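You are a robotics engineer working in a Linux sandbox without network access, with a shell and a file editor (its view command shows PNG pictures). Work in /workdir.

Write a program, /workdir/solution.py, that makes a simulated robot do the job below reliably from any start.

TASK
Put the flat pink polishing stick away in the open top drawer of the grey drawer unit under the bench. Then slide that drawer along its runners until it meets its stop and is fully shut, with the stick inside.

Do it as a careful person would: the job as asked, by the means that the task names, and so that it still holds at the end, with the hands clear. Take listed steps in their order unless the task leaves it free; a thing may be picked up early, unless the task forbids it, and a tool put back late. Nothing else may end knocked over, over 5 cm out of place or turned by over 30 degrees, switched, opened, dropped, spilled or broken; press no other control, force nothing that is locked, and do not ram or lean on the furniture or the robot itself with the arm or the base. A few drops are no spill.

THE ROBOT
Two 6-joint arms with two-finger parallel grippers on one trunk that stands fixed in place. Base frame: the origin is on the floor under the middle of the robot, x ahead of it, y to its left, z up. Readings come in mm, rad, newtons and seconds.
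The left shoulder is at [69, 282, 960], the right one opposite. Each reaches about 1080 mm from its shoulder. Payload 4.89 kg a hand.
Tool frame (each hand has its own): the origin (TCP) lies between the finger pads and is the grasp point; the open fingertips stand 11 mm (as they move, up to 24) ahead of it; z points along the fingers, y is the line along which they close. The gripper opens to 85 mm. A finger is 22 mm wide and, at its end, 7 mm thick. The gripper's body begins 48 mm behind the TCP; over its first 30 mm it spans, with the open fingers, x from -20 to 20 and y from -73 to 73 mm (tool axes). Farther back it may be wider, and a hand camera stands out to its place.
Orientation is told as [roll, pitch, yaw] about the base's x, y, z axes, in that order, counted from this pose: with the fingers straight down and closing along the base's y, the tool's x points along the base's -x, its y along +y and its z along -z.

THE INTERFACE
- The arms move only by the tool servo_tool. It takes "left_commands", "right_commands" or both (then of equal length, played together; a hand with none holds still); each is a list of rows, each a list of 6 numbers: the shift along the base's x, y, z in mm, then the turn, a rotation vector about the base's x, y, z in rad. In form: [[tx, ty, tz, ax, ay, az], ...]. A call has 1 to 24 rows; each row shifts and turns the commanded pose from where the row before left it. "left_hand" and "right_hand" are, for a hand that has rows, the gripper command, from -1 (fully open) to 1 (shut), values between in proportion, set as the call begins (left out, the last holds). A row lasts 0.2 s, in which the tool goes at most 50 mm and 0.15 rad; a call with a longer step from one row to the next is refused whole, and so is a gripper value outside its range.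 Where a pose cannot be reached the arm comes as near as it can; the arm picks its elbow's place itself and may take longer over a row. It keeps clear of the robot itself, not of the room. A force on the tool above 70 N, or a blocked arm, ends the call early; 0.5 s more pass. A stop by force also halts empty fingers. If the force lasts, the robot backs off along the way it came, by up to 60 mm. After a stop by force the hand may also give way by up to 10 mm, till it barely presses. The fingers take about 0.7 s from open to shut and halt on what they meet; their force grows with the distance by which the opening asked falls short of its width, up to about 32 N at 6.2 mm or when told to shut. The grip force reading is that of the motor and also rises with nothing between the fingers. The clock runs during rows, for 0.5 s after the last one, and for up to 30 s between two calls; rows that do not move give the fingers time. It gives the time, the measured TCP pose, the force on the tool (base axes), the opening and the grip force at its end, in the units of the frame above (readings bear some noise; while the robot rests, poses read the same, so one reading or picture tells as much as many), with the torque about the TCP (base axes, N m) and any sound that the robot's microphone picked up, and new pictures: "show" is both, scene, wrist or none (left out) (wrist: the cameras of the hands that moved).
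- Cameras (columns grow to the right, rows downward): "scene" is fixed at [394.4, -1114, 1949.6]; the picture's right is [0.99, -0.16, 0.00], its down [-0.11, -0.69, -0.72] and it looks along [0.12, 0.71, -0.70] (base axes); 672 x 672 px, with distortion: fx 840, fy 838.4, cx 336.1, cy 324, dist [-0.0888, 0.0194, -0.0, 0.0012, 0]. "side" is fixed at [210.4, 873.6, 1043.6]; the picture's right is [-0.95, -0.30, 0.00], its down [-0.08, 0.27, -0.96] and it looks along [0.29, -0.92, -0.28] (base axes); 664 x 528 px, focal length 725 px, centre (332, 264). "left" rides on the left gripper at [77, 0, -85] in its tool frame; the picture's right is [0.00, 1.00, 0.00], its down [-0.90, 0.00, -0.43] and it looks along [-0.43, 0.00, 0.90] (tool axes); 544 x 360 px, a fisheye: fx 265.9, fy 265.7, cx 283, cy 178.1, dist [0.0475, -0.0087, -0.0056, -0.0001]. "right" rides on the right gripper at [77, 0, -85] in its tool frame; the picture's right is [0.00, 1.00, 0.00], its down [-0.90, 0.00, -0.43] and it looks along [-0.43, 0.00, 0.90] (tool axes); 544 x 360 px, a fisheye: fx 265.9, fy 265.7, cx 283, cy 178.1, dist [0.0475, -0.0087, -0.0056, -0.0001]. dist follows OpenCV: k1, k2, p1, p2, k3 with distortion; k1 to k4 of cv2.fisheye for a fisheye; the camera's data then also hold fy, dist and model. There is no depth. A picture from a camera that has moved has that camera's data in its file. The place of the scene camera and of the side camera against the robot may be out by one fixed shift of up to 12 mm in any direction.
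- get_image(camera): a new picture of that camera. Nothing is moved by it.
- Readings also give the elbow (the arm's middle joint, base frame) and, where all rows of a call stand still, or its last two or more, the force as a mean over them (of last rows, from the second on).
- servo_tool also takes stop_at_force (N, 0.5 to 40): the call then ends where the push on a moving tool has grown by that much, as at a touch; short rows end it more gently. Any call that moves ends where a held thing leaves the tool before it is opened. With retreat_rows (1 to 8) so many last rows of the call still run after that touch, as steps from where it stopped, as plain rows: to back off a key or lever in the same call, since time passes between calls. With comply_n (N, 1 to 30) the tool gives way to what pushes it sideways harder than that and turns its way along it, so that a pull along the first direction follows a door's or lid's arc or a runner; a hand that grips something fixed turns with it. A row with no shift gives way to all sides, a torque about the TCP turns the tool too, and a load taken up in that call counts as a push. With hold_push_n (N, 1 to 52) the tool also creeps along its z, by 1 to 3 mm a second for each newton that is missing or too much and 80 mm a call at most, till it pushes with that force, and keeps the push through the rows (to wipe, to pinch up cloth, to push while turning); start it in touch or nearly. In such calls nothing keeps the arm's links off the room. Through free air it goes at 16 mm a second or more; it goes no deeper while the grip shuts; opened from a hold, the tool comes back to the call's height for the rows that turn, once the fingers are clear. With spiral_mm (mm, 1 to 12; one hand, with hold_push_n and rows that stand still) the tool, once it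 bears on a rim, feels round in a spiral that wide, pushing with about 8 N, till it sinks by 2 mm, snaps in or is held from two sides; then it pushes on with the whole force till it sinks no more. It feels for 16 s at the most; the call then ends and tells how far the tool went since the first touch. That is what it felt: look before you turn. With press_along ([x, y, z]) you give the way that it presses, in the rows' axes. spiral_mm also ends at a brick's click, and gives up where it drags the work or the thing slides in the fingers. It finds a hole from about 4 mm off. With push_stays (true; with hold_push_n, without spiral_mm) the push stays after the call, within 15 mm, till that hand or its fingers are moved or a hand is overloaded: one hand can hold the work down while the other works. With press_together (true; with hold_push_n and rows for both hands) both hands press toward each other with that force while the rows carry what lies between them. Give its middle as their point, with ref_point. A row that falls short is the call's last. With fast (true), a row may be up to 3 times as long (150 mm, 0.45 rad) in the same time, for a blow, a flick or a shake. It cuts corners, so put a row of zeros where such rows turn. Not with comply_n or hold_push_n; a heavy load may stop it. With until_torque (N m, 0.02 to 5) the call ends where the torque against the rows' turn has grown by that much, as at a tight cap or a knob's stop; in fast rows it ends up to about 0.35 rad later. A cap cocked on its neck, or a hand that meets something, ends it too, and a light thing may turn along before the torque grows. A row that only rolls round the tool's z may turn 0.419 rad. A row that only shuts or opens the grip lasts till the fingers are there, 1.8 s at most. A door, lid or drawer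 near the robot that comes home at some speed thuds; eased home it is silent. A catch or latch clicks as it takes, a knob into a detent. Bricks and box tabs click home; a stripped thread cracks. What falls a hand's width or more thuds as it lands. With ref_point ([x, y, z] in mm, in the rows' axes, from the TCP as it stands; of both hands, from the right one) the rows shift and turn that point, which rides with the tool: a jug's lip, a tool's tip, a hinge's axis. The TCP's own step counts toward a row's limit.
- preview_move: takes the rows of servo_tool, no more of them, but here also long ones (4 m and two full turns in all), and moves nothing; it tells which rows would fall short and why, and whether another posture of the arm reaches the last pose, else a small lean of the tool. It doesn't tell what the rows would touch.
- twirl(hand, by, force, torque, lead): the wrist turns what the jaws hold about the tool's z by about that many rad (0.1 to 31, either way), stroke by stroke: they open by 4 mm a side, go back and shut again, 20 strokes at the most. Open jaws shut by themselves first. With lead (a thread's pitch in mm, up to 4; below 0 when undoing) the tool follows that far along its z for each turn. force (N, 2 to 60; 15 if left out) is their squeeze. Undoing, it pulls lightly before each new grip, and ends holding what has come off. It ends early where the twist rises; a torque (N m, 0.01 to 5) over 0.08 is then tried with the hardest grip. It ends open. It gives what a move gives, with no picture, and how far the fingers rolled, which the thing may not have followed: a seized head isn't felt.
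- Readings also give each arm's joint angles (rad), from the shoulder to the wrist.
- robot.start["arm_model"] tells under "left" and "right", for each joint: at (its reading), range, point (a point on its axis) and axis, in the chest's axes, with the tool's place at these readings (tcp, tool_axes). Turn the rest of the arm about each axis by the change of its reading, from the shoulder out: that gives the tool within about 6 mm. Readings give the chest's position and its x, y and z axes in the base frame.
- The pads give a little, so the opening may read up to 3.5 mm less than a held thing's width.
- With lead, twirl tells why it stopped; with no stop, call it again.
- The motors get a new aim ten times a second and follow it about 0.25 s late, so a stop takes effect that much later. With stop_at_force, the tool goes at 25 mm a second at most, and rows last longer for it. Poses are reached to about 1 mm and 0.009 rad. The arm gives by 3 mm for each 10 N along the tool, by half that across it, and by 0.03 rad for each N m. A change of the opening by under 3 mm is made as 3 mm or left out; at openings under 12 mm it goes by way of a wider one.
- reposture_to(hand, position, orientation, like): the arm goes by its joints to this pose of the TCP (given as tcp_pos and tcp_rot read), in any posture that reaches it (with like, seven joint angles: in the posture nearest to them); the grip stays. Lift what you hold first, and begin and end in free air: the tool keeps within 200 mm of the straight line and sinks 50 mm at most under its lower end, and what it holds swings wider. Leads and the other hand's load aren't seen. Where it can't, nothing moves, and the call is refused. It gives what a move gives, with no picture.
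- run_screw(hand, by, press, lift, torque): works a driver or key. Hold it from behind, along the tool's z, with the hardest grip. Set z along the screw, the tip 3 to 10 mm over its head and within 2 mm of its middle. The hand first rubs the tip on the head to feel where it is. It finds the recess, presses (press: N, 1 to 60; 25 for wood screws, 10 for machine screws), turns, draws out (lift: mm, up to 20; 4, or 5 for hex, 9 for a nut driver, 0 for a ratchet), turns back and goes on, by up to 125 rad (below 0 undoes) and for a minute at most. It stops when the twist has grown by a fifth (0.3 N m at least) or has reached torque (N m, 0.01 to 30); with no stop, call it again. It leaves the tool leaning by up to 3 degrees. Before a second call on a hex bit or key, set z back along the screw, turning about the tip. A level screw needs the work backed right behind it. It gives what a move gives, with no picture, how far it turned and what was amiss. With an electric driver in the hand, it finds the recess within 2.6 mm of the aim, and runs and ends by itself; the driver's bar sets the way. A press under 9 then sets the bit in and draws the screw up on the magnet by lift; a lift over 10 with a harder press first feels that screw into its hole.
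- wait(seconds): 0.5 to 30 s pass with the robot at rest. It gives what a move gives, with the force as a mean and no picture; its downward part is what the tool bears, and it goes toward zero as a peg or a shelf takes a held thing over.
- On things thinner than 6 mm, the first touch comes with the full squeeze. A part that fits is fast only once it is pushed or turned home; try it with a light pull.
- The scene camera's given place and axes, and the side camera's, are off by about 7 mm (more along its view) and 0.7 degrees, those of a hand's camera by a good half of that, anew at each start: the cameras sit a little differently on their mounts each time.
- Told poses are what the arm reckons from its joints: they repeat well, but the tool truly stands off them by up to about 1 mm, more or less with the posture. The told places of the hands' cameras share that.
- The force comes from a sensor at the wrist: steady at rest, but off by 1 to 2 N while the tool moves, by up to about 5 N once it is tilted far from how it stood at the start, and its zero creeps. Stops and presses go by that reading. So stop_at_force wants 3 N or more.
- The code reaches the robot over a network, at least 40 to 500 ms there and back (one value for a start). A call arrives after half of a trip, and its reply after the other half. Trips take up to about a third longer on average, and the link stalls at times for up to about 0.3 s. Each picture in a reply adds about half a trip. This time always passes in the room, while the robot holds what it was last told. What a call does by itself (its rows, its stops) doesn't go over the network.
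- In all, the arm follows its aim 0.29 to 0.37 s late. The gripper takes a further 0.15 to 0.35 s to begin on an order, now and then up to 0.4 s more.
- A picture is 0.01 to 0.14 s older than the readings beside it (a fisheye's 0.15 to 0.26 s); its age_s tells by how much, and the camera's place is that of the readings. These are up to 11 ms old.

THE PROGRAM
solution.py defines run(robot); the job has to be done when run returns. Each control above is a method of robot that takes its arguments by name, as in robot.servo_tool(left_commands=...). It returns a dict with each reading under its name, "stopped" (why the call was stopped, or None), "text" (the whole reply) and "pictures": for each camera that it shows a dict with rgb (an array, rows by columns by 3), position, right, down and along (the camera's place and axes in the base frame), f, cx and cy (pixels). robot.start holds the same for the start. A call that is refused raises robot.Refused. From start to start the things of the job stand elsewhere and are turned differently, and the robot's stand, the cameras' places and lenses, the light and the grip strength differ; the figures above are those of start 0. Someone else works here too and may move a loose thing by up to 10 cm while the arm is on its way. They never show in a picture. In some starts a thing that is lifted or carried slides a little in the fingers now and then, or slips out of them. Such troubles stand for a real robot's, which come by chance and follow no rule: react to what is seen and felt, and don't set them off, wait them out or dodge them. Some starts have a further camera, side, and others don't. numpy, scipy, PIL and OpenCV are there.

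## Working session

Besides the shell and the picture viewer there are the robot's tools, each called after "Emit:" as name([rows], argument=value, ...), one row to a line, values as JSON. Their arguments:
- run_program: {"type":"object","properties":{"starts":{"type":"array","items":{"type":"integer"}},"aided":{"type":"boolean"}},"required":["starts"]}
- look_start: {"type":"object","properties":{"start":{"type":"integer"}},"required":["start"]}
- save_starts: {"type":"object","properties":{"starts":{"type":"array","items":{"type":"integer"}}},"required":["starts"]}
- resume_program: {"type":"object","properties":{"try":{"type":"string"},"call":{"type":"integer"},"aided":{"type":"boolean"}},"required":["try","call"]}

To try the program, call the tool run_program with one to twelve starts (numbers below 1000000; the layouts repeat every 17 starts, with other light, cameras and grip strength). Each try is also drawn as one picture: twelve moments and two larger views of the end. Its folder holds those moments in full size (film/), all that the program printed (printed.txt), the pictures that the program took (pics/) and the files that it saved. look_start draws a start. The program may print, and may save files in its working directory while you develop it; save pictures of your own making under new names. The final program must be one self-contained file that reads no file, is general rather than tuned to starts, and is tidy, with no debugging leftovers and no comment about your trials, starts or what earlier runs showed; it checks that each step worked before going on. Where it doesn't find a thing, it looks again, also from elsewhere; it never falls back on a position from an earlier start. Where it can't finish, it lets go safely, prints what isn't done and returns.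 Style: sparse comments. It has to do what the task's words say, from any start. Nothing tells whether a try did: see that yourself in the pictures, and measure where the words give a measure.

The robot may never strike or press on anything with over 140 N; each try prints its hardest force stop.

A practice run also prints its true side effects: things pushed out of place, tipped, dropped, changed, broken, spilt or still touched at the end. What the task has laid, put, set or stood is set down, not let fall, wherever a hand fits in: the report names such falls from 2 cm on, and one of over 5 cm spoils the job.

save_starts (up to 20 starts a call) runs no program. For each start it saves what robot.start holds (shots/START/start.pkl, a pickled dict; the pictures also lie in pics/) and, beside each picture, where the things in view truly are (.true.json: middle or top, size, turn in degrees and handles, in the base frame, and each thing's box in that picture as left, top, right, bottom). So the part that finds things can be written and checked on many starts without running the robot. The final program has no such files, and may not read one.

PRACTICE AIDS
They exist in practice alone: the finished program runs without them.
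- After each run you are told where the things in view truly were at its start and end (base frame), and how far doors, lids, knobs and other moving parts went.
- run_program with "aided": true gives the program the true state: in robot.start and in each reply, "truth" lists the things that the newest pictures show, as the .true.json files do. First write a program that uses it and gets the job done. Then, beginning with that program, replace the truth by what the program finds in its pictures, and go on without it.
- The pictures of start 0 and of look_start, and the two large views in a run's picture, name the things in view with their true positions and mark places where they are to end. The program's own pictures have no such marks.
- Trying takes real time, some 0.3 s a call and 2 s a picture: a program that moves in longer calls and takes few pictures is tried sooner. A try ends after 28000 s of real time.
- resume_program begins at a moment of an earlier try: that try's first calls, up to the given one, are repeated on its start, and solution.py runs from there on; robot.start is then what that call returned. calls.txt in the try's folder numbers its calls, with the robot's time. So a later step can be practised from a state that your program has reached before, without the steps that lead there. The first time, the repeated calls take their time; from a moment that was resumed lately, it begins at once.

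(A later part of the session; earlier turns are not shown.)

View /workdir/pics/m_scene0.png

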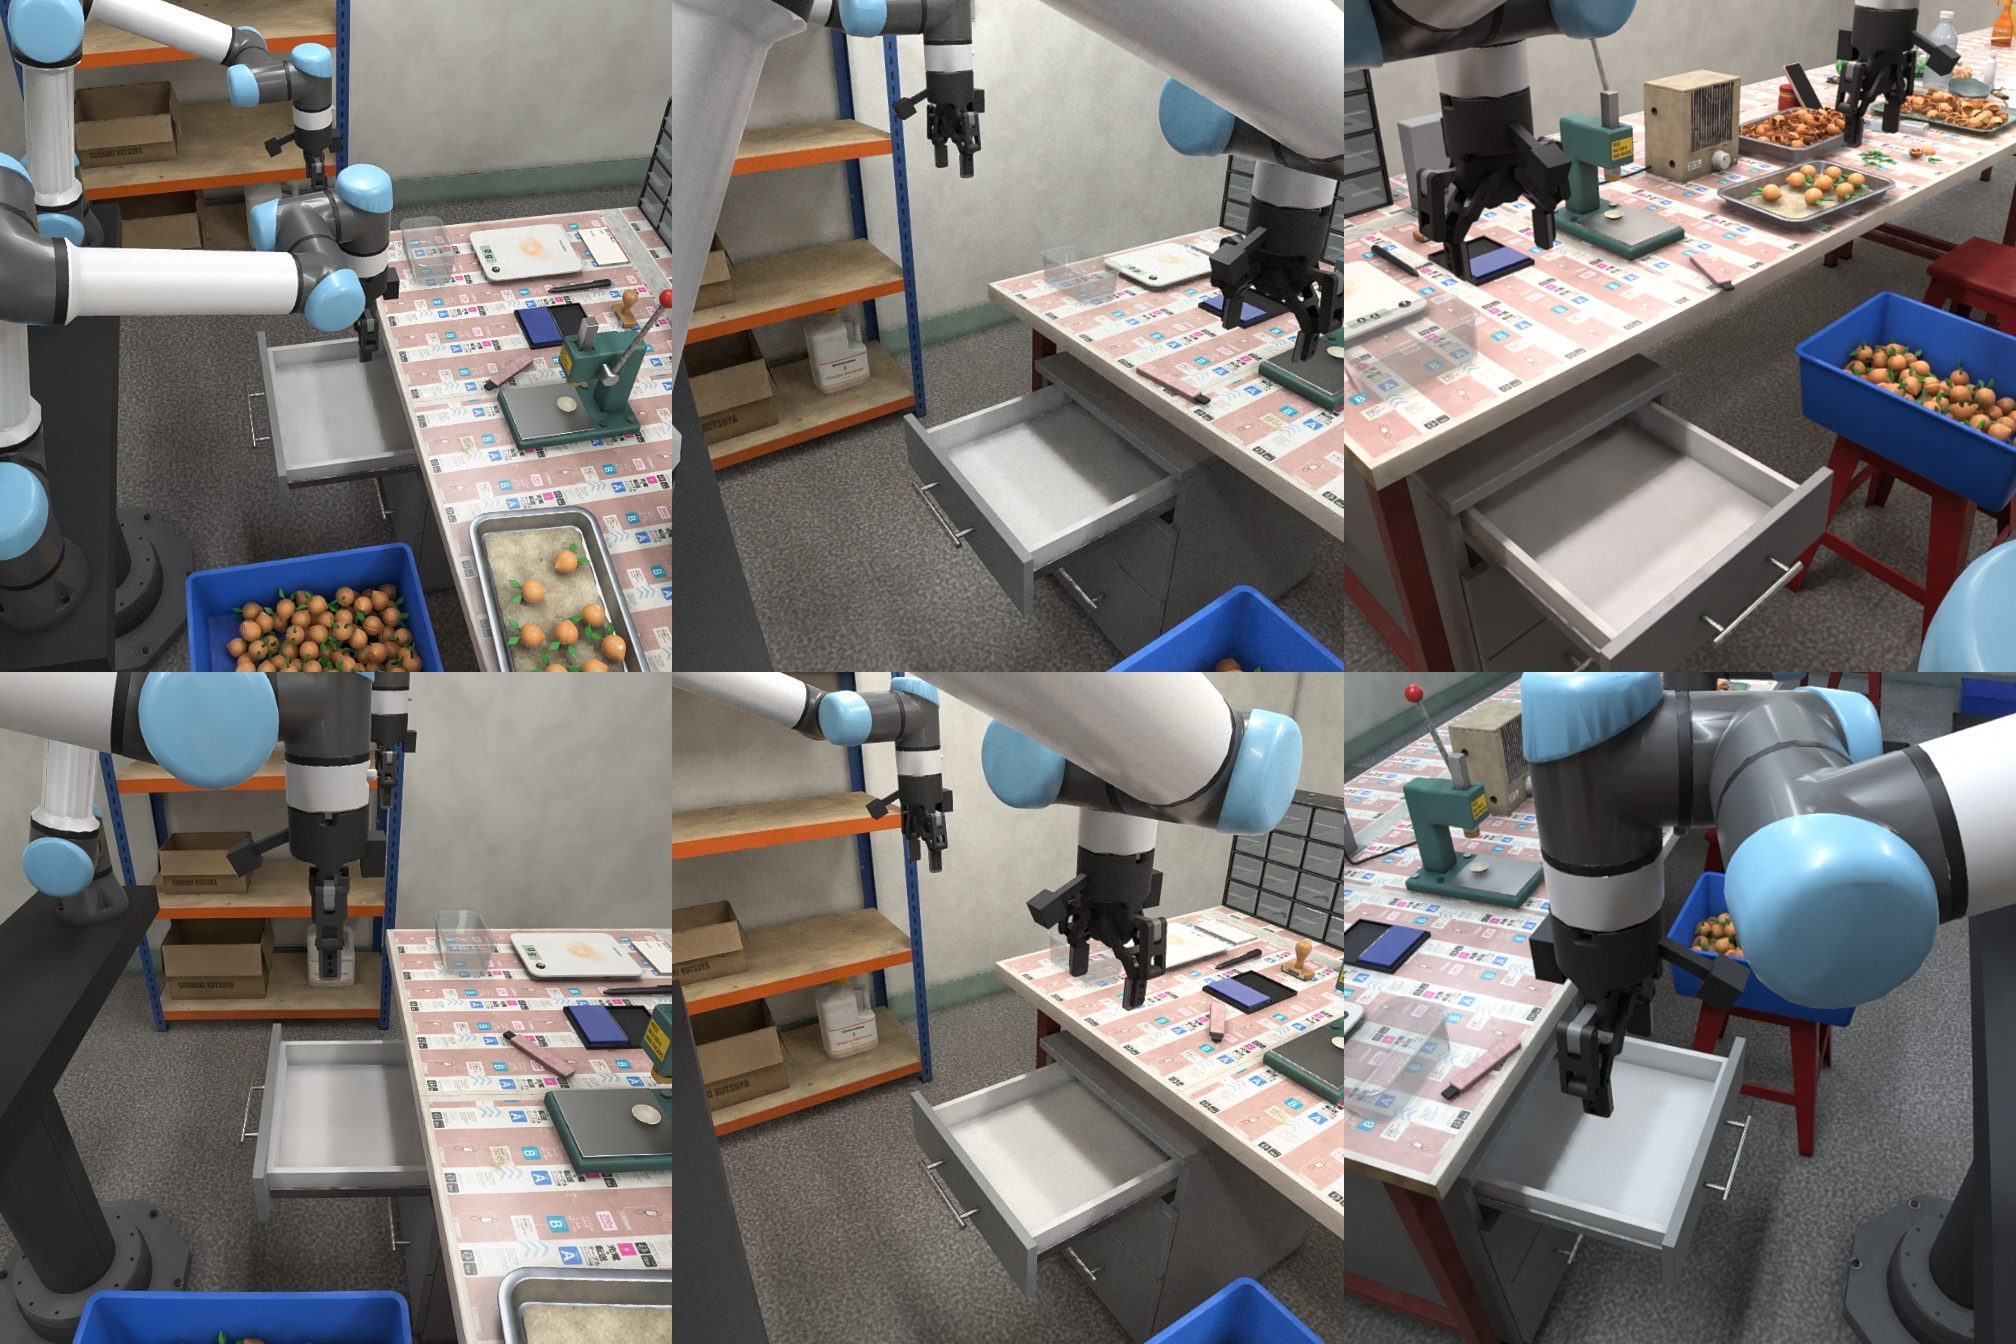

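View /workdir/pics/m_scene1.png

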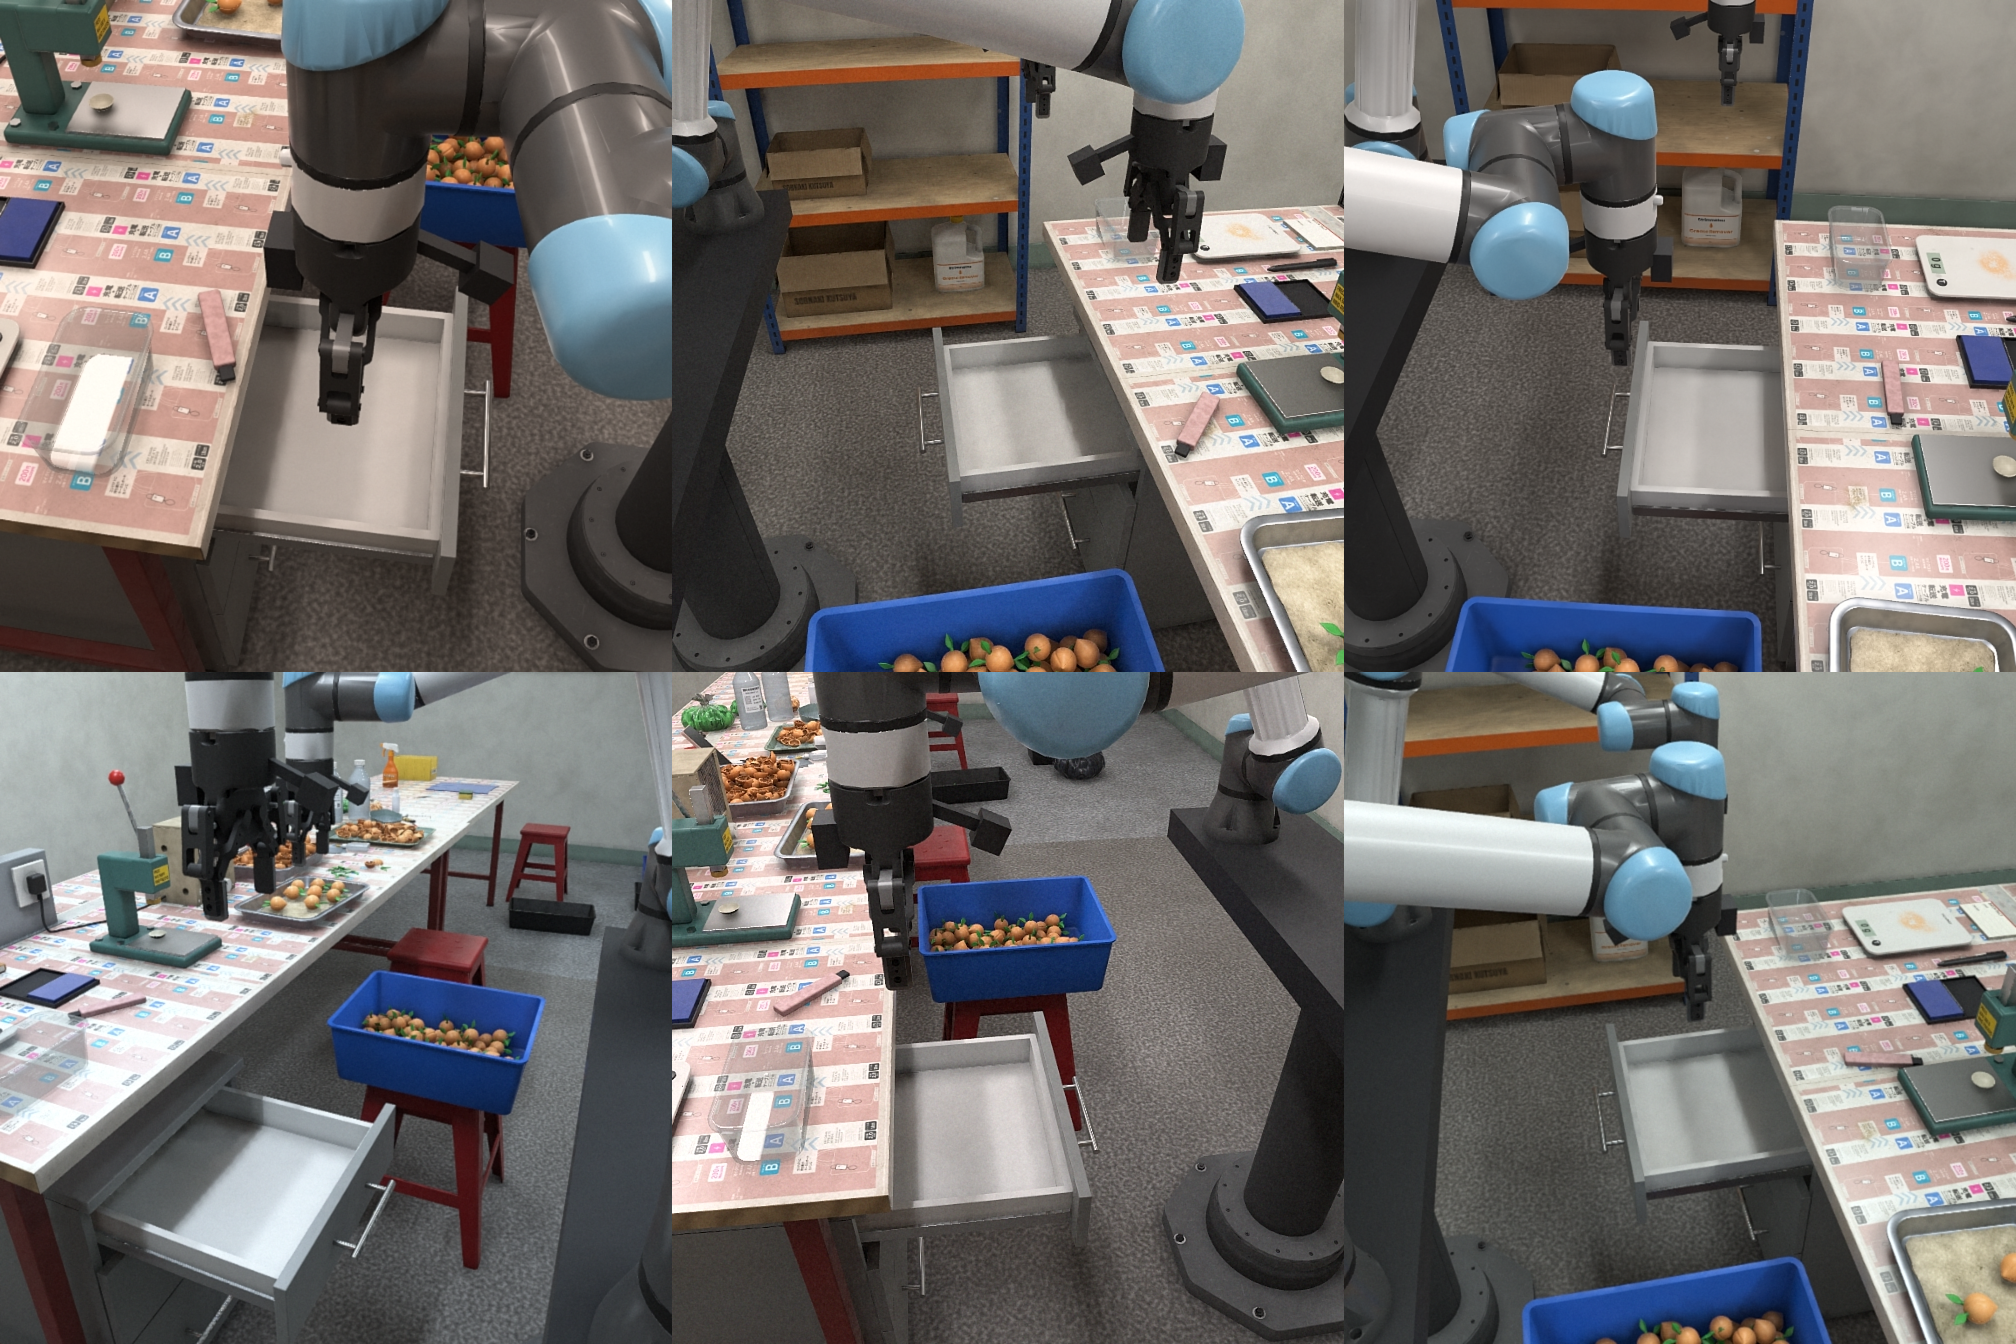

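View /workdir/pics/m_scene2.png

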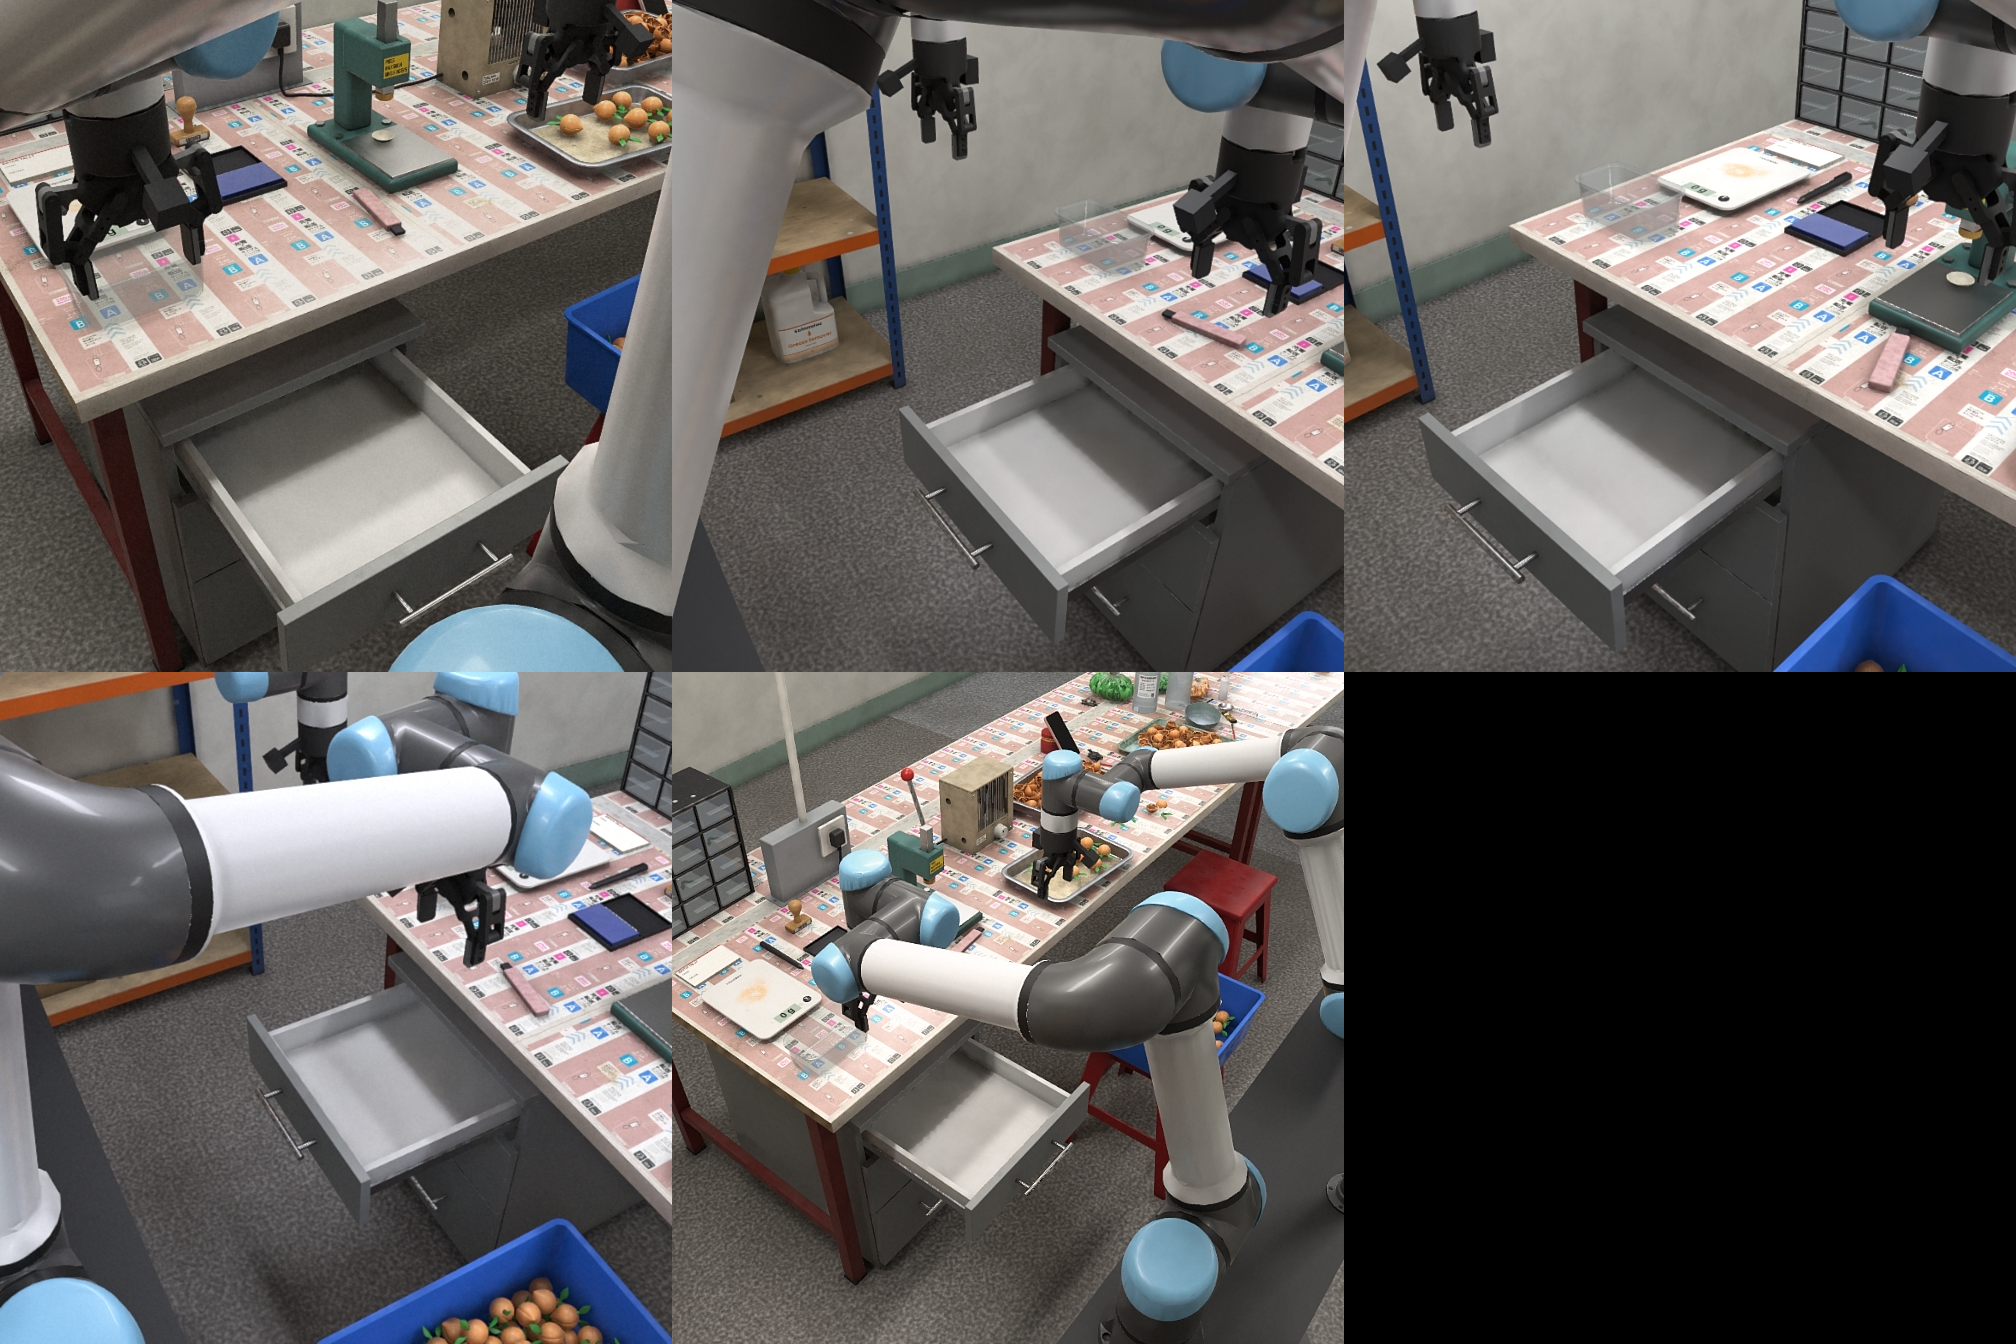

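```bash
cd /workdir; cat > lib.py <<'E'
import numpy as np, cv2, json, pickle, glob
from PIL import Image
def load(path):
    c=json.load(open(path[:-4]+'.json'))
    c={k:(np.array(v) if isinstance(v,list) else v) for k,v in c.items()}
    c['rgb']=np.array(Image.open(path).convert('RGB'))
    return c
def start(i): return pickle.load(open(f'/workdir/shots/{i}/start.pkl','rb'))
def truth(i):
    th={}
    for f in glob.glob(f'/workdir/shots/{i}/pics/*.true.json'):
        for t in json.load(open(f))['things']: th.setdefault(t['name'],t)
    return th
def project(c,P):
    d=np.asarray(P,float)-c['position']
    x,y,z=d@c['right'],d@c['down'],d@c['along']
    k=c.get('dist')
    if c.get('model')=='fisheye':
        r=np.hypot(x,y)+1e-9; t=np.arctan2(r,z); t2=t*t
        s=t*(1+t2*(k[0]+t2*(k[1]+t2*(k[2]+t2*k[3]))))/r
        a,b=x*s,y*s
    else:
        a,b=x/z,y/z
        if k is not None:
            r2=a*a+b*b; s=1+r2*(k[0]+r2*(k[1]+r2*k[4]))
            a,b=a*s+2*k[2]*a*b+k[3]*(r2+2*a*a), b*s+k[2]*(r2+2*b*b)+2*k[3]*a*b
    return np.stack([c['f']*a+c['cx'],c.get('fy',c['f'])*b+c['cy']],-1)
def ray(c,uv):
    uv=np.asarray(uv,float).reshape(-1,1,2)
    K=np.array([[c['f'],0,c['cx']],[0,c.get('fy',c['f']),c['cy']],[0,0,1]])
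    if c.get('model')=='fisheye': n=cv2.fisheye.undistortPoints(uv,K,np.array(c['dist'],float))
    else: n=cv2.undistortPoints(uv,K,np.array(c.get('dist',np.zeros(5)),float))
    n=n.reshape(-1,2)
    d=n[:,:1]*c['right']+n[:,1:]*c['down']+c['along']
    return d/np.linalg.norm(d,axis=1,keepdims=True)
def onz(c,uv,z):
    d=ray(c,uv); return c['position']+d*((z-c['position'][2])/d[:,2:])
def top(c,z,x0,x1,y0,y1,s=1.):
    X,Y=np.meshgrid(np.arange(x0,x1,s),np.arange(y1,y0,-s))
    uv=project(c,np.stack([X,Y,np.full_like(X,z)],-1)).astype(np.float32)
    return cv2.remap(c['rgb'],uv[...,0],uv[...,1],cv2.INTER_CUBIC)
def tri(obs):
    A=np.zeros((3,3));b=np.zeros(3)
    for c,uv in obs:
        d=ray(c,uv)[0];M=np.eye(3)-np.outer(d,d);A+=M;b+=M@c['position']
    return np.linalg.solve(A,b)
E
python3 -c "
from lib import *
ims=[]
for i,cam in [(0,'scene'),(3,'scene'),(6,'scene'),(0,'right')]:
    s=start(i);t=truth(i);h=t['top drawer unit drawer']['handles'][0]
    im=top(s['pictures'][cam],750,h[0]+200,h[0]+700,h[1]-500,h[1]+400).copy()
    for x in range(0,500,50): cv2.line(im,(x,0),(x,12),(255,255,0)); cv2.putText(im,str(x+200),(x,25),0,.35,(255,255,0))
    ims.append(im)
Image.fromarray(np.hstack(ims)).save('pics/t.png')
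"
```

```text
(no output)
```

View /workdir/pics/t.png

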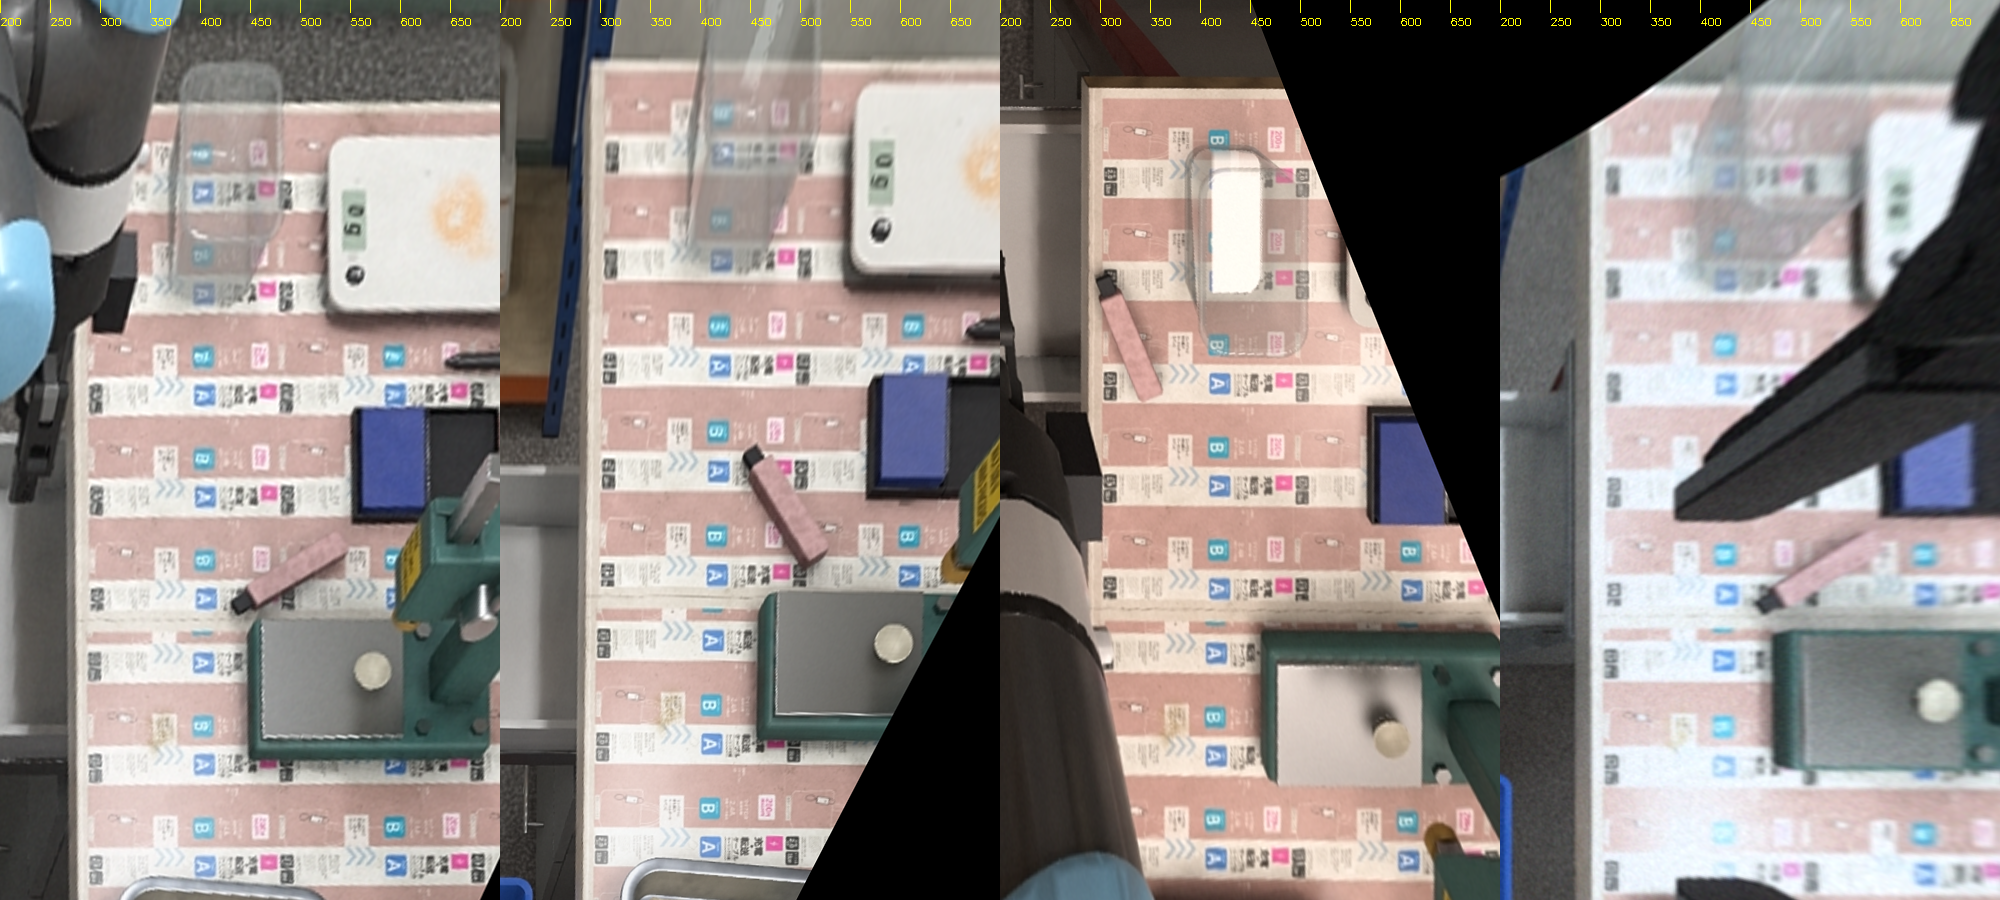

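```bash
cd /workdir; cat > kin.py <<'E'
import numpy as np
from scipy.spatial.transform import Rotation as Rot
R0=np.diag([-1.,1,-1])
class Arm:
    def __init__(s,st,h):
        m=st['arm_model'][h]; s.idx=[0,1,3,4,5,6]
        C=np.array(st['chest position'])
        s.q0=np.array(m['at'])[s.idx]; s.rng=np.array(m['range'])[s.idx]
        s.P=np.array(m['point'])[s.idx]+C; s.A=np.array(m['axis'])[s.idx]; s.A/=np.linalg.norm(s.A,axis=1,keepdims=True)
        s.tcp=np.array(m['tcp'])+C; s.R=np.array(m['tool_axes']).T
    def fk(s,q):
        R=np.eye(3);t=np.zeros(3);P=[];A=[]
        for p,a,d in zip(s.P,s.A,q-s.q0):
            P.append(R@p+t);A.append(R@a)
            Q=Rot.from_rotvec(a*d).as_matrix(); t=R@(p-Q@p)+t; R=R@Q
        return R@s.tcp+t,R@s.R,np.array(P),np.array(A)
    def ik(s,p,R,q=None,n=80):
        q=s.q0.copy() if q is None else q.copy()
        for i in range(n):
            t,Q,P,A=s.fk(q)
            e=np.r_[p-t,300*Rot.from_matrix(R@Q.T).as_rotvec()]
            if np.linalg.norm(e)<.05: break
            J=np.vstack([np.cross(A,t-P).T,300*A.T])
            dq=J.T@np.linalg.solve(J@J.T+100*np.eye(6),e)
            dq*=min(1,.3/np.abs(dq).max())
            q=np.clip(q+dq,s.rng[:,0],s.rng[:,1])
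        return q,np.linalg.norm(e)
def ori(yaw,pitch=0,roll=0):
    return Rot.from_euler('z',yaw).as_matrix()@Rot.from_euler('y',-pitch).as_matrix()@Rot.from_euler('x',roll).as_matrix()@R0
E
python3 -c "
from lib import *; from kin import *
for i in range(17):
    s=start(i);t=truth(i)['polishing stick'];c=np.array(t['centre']);y=np.radians(t['yaw'])
    out=[]
    for h in('left','right'):
        a=Arm(s,h)
        yw=(y+np.pi/2)%np.pi-np.pi/2
        r=[]
        for pit in (-30,-20,-10,0,10,20,30):
            q,e=a.ik(c+[0,0,10],ori(yw,np.radians(pit)))
            r.append('%3d'%np.degrees(q[2]) if e<1 else '  -')
        out.append(h[0]+':'+' '.join(r))
    print('%2d'%i,c,'%4d'%np.degrees(yw),' | '.join(out))
for i in range(17):
    p=start(i)['pictures']; print(i,[(k,v['rgb'].shape[:2],round(v['f']),v.get('model')) for k,v in p.items()], np.round(p['left']['position']-start(i)['left_tcp_pos'],1),p['left']['along'])
"
python3 -c "
from PIL import Image
a=Image.open('/workdir/shots/3/pics/000_scene.png').crop((200,100,440,560)).resize((720,1380),Image.BICUBIC)
b=Image.open('/workdir/shots/3/pics/000_side.png'); 
c=Image.open('/workdir/shots/0/pics/000_side.png').crop((0,0,400,528)).resize((1000,1320),Image.BICUBIC)
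W=Image.new('RGB',(1720,1380));W.paste(a,(0,0));W.paste(c,(720,0));W.save('/workdir/pics/t.png')"
```

```text
 0 [911. -82. 756.]   31 l:  -   -   -   -   -   -   - | r:  -   -   -  17  40  53  62
 1 [ 784. -141.  756.]  -84 l:  -   -   -  17  35  46  53 | r: 76  75  73  70  67  64  60
 2 [ 744. -141.  756.]  -24 l:  -   -   -  36  51  62  69 | r: 53  63  72  79  85  90  94
 3 [892. -37. 756.]  -56 l:  -   -   -   -  20  38  49 | r:  -   -   8  17  22  24  25
 4 [952. -18. 756.]   40 l:  -   -   -   -   -   -   - | r:  -   -   -   -   -  27  41
 5 [788. 275. 756.]   72 l: 72  75  77  78  79  80  80 | r:  -   -   -   -   -   -  23
 6 [687. 157. 756.]  -68 l: 70  78  85  91  97 102 106 | r: 60  57  53  49  43  36  27
 7 [ 770. -230.  756.]   47 l:  -   -   -   -   -   -   - | r: 50  61  71  80  87  94  99
 8 [908.   6. 756.]   86 l: 27  19   -   -   -   -   - | r:  -   -   -   -   -  22  31
 9 [895.  51. 756.]   58 l:  -   -  13  20  24  26  27 | r:  -   -   -   -  10  34  45
10 [866. -25. 756.]   43 l:  -   -   -  12  23  29  33 | r:  -   -   -  30  47  58  66
11 [865. -98. 756.]  -14 l:  -   -   -   -  15  37  48 | r:  -   -  26  43  55  63  69
12 [785. -41. 756.]   -8 l:  -   -  28  46  58  67  74 | r:  -  32  48  59  68  75  80
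13 [852.  61. 756.]  -74 l:  -   -  30  42  52  59  64 | r: 29  25  18   -   -   -   -
14 [ 808. -213.  756.]   20 l:  -   -   -   -   -   -   - | r: 21  44  59  70  80  88  94
15 [836. -32. 756.]   81 l: 46  42  37  29  19   -   - | r:  -  13  32  43  52  58  63
16 [ 891. -168.  756.]  -85 l:  -   -   -   -   -   -   - | r: 49  48  46  43  39  34  28
0 [('scene', (672, 672), 840, 'radial'), ('right', (360, 544), 266, 'fisheye'), ('left', (360, 544), 266, 'fisheye'), ('side', (528, 664), 725, None)] [-77.3   0.5  84.1] [ 4.297e-01 -8.000e-04 -9.030e-01]
1 [('scene', (672, 672), 617, 'radial'), ('right', (360, 544), 266, 'fisheye'), ('left', (360, 544), 266, 'fisheye'), ('side', (528, 664), 725, None)] [-76.5   0.6  84.3] [ 4.298e-01 -6.000e-04 -9.029e-01]
2 [('scene', (672, 672), 761, 'radial'), ('right', (360, 544), 266, 'fisheye'), ('left', (360, 544), 266, 'fisheye'), ('side', (528, 664), 641, None)] [-77.1  -0.2  84.2] [ 4.294e-01 -1.000e-04 -9.032e-01]
3 [('scene', (672, 672), 557, 'radial'), ('right', (360, 544), 266, 'fisheye'), ('left', (360, 544), 266, 'fisheye'), ('side', (528, 664), 712, None)] [-77.1   0.   84.3] [ 4.303e-01  3.000e-04 -9.027e-01]
4 [('scene', (672, 672), 587, 'radial'), ('right', (360, 544), 266, 'fisheye'), ('left', (360, 544), 266, 'fisheye'), ('side', (528, 664), 664, None)] [-76.8  -0.7  84.3] [ 4.293e-01 -7.000e-04 -9.031e-01]
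5 [('scene', (672, 672), 686, 'radial'), ('right', (360, 544), 266, 'fisheye'), ('left', (360, 544), 266, 'fisheye'), ('side', (528, 664), 689, None)] [-77.1   0.9  84.1] [ 4.292e-01 -7.000e-04 -9.033e-01]
6 [('scene', (672, 672), 840, 'radial'), ('right', (360, 544), 266, 'fisheye'), ('left', (360, 544), 266, 'fisheye'), ('side', (528, 664), 678, None)] [-77.    0.8  84.3] [ 0.4294 -0.0027 -0.9031]
7 [('scene', (672, 672), 612, 'radial'), ('right', (360, 544), 266, 'fisheye'), ('left', (360, 544), 266, 'fisheye'), ('side', (528, 664), 693, None)] [-76.9   0.5  84.2] [ 4.290e-01 -1.000e-04 -9.033e-01]
8 [('scene', (672, 672), 818, 'radial'), ('right', (360, 544), 266, 'fisheye'), ('left', (360, 544), 266, 'fisheye'), ('side', (528, 664), 633, None)] [-74.6  -0.3  80.8] [ 4.290e-01  7.000e-04 -9.033e-01]
9 [('scene', (672, 672), 646, 'radial'), ('right', (360, 544), 266, 'fisheye'), ('left', (360, 544), 266, 'fisheye'), ('side', (528, 664), 671, None)] [-77.1   0.8  84. ] [ 4.304e-01  3.000e-04 -9.027e-01]
10 [('scene', (672, 672), 680, 'radial'), ('right', (360, 544), 266, 'fisheye'), ('left', (360, 544), 266, 'fisheye'), ('side', (528, 664), 690, None)] [-77.3  -0.4  84.2] [ 4.308e-01 -4.000e-04 -9.025e-01]
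11 [('scene', (672, 672), 779, 'radial'), ('right', (360, 544), 266, 'fisheye'), ('left', (360, 544), 266, 'fisheye'), ('side', (528, 664), 606, None)] [-77.    0.3  84.1] [ 0.4314  0.002  -0.9021]
12 [('scene', (672, 672), 840, 'radial'), ('right', (360, 544), 266, 'fisheye'), ('left', (360, 544), 266, 'fisheye'), ('side', (528, 664), 725, None)] [-77.4  -0.3  84.2] [ 4.304e-01 -7.000e-04 -9.027e-01]
13 [('scene', (672, 672), 706, 'radial'), ('right', (360, 544), 266, 'fisheye'), ('left', (360, 544), 266, 'fisheye'), ('side', (528, 664), 725, None)] [-76.4   0.2  84.4] [ 0.4309 -0.0025 -0.9024]
14 [('scene', (672, 672), 809, 'radial'), ('right', (360, 544), 266, 'fisheye'), ('left', (360, 544), 266, 'fisheye'), ('side', (528, 664), 692, None)] [-77.    0.7  84.2] [ 4.317e-01  8.000e-04 -9.020e-01]
15 [('scene', (672, 672), 840, 'radial'), ('right', (360, 544), 266, 'fisheye'), ('left', (360, 544), 266, 'fisheye'), ('side', (528, 664), 725, None)] [-76.6  -0.4  84.3] [ 4.308e-01  1.000e-04 -9.025e-01]
16 [('scene', (672, 672), 840, 'radial'), ('right', (360, 544), 266, 'fisheye'), ('left', (360, 544), 266, 'fisheye'), ('side', (528, 664), 725, None)] [-77.3  -0.5  84.3] [ 0.4294 -0.0012 -0.9031]
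```

View /workdir/pics/t.png

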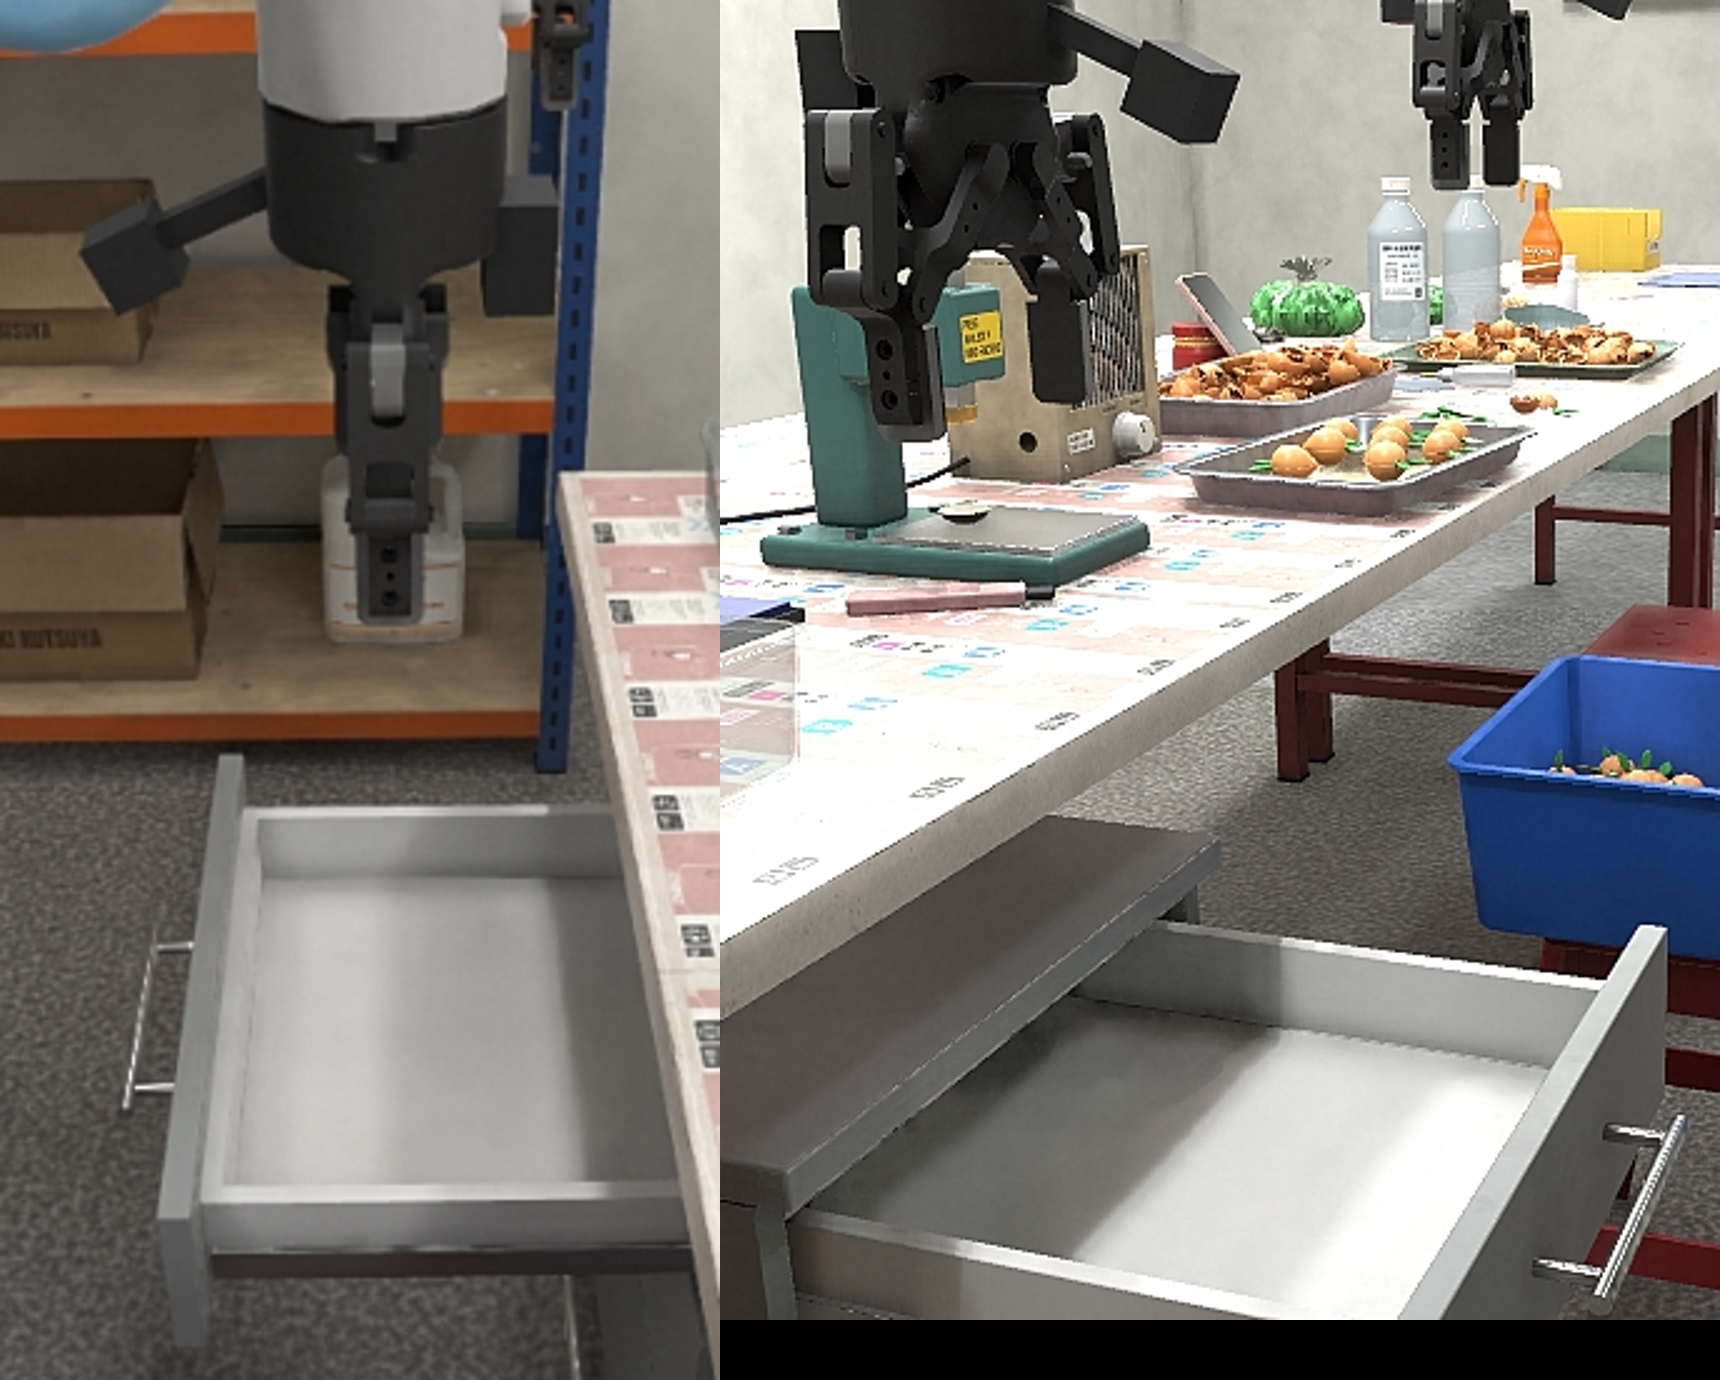

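```bash
cd /workdir; cat > solution.py <<'E'
import numpy as np
from scipy.spatial.transform import Rotation as Rot
R0=np.diag([-1.,1,-1])
def ori(yaw,pitch=0,roll=0):
    return Rot.from_euler('z',yaw).as_matrix()@Rot.from_euler('y',-pitch).as_matrix()@Rot.from_euler('x',roll).as_matrix()@R0
class B:
    def __init__(s,robot): s.r=robot; s.s=robot.start
    def pose(s,h): return np.array(s.s[h+'_tcp_pos']),Rot.from_euler('xyz',s.s[h+'_tcp_rot']).as_matrix()@R0
    def delta(s,h,p,R):
        p0,Q=s.pose(h); return np.r_[np.array(p)-p0,Rot.from_matrix(R@Q.T).as_rotvec()]
    def go(s,goals,step=40,**k):
        d={h:s.delta(h,*g) for h,g in goals.items()}
        n=max(1,int(np.ceil(max(max(np.linalg.norm(v[:3])/step,np.linalg.norm(v[3:])/.13) for v in d.values()))))
        left=n
        while left:
            m=min(left,24); left-=m
            kk=dict(k)
            if left: kk.pop('show',None)
            s.s=s.r.servo_tool(**{h+'_commands':[(v/n).tolist()]*m for h,v in d.items()},**kk)
            if s.s['stopped']: break
        for h in d: print(h,'t',s.s['t'],np.round(goals[h][0],1),s.s[h+'_tcp_pos'],s.s[h+'_tcp_rot'],'F',s.s[h+'_wrist_force'],'w',s.s[h+'_width'],s.s[h+'_gripper_force'],'stop',s.s['stopped'])
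        return s.s
def run(robot):
    b=B(robot)
    T={t['name']:t for t in robot.start['truth']}
    hd=np.array(T['top drawer unit drawer']['handles'][0]); edge=hd[0]+288
    st=T['polishing stick']; c=np.array(st['centre']); yaw=(np.radians(st['yaw'])+np.pi/2)%np.pi-np.pi/2
    b.go({'left':([600,240,1000],ori(0)),'right':([600,-100,1000],ori(0))},show='wrist')
    print(b.s['text']); print(list(b.s))
    b.go({'left':([edge+80,240,950],ori(0,.17)),'right':([edge+80,-100,950],ori(0,.17))},show='wrist')
    b.go({'left':([520,430,1000],ori(0))})
    h='right'; R=ori(yaw,np.radians(15)); z=R[:,2]
    for row in ([b.delta(h,c+[0,0,20],R).tolist()],[b.delta(h,c+[200,0,20],R).tolist()]):
        r=robot.preview_move(right_commands=row); print({k:v for k,v in r.items()})
    b.go({h:(c-130*z,R)},show='wrist',right_hand=-.2)
    b.go({h:(c-65*z,R)},show='both')
    b.go({h:(c-5*z,R)},stop_at_force=4,step=5,show='both')
    print(b.s['text'])
    p,_=b.pose(h)
    b.go({h:(p-4*z,R)})
    b.s=robot.servo_tool(right_commands=[[0]*6],right_hand=1,show='wrist'); print(b.s['text'])
    p,_=b.pose(h)
    b.go({h:(p+[0,0,70],R)},show='wrist',step=20)
    b.go({h:([edge-20,hd[1]-40,830],R)})
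    R=ori(0,np.radians(15))
    b.go({h:([hd[0]+190,hd[1]-40,830],R)},show='wrist')
    b.go({h:([hd[0]+190,hd[1]-40,600],R)},show='both')
    b.go({h:([hd[0]+190,hd[1]-40,550],R)},show='both')
    b.go({h:([hd[0]+190,hd[1]-40,490],R)},stop_at_force=4,step=5,show='both')
    b.s=robot.servo_tool(right_commands=[[0]*6],right_hand=-.2,show='wrist'); print(b.s['text'])
    b.go({h:([hd[0]+190,hd[1]-40,700],R)},show='wrist')
    R=ori(0,np.radians(40))
    for x in (-60,0,100,335):
        r=robot.preview_move(right_commands=[b.delta(h,[hd[0]+x,hd[1],560],R).tolist()]); print(x,r['text'])
    b.go({h:([hd[0]-20,hd[1],700],R)},show='both',right_hand=1)
    b.go({h:([hd[0]-20,hd[1],560],R)},show='both')
    b.go({h:([hd[0]+40,hd[1],560],R)},stop_at_force=3,step=5,show='both')
    for i in range(6):
        p,_=b.pose(h)
        b.go({h:([p[0]+45,hd[1],560],R)},stop_at_force=35,step=5)
        if b.s['stopped']: break
    p,_=b.pose(h)
    b.go({h:([hd[0]+335,hd[1],560],R)},stop_at_force=20,step=3,show='both')
    print(b.s['text'])
    p,_=b.pose(h)
    b.go({h:(p+[-120,0,20],R)},show='both',right_hand=-1)
E
```

```text
(no output)
```

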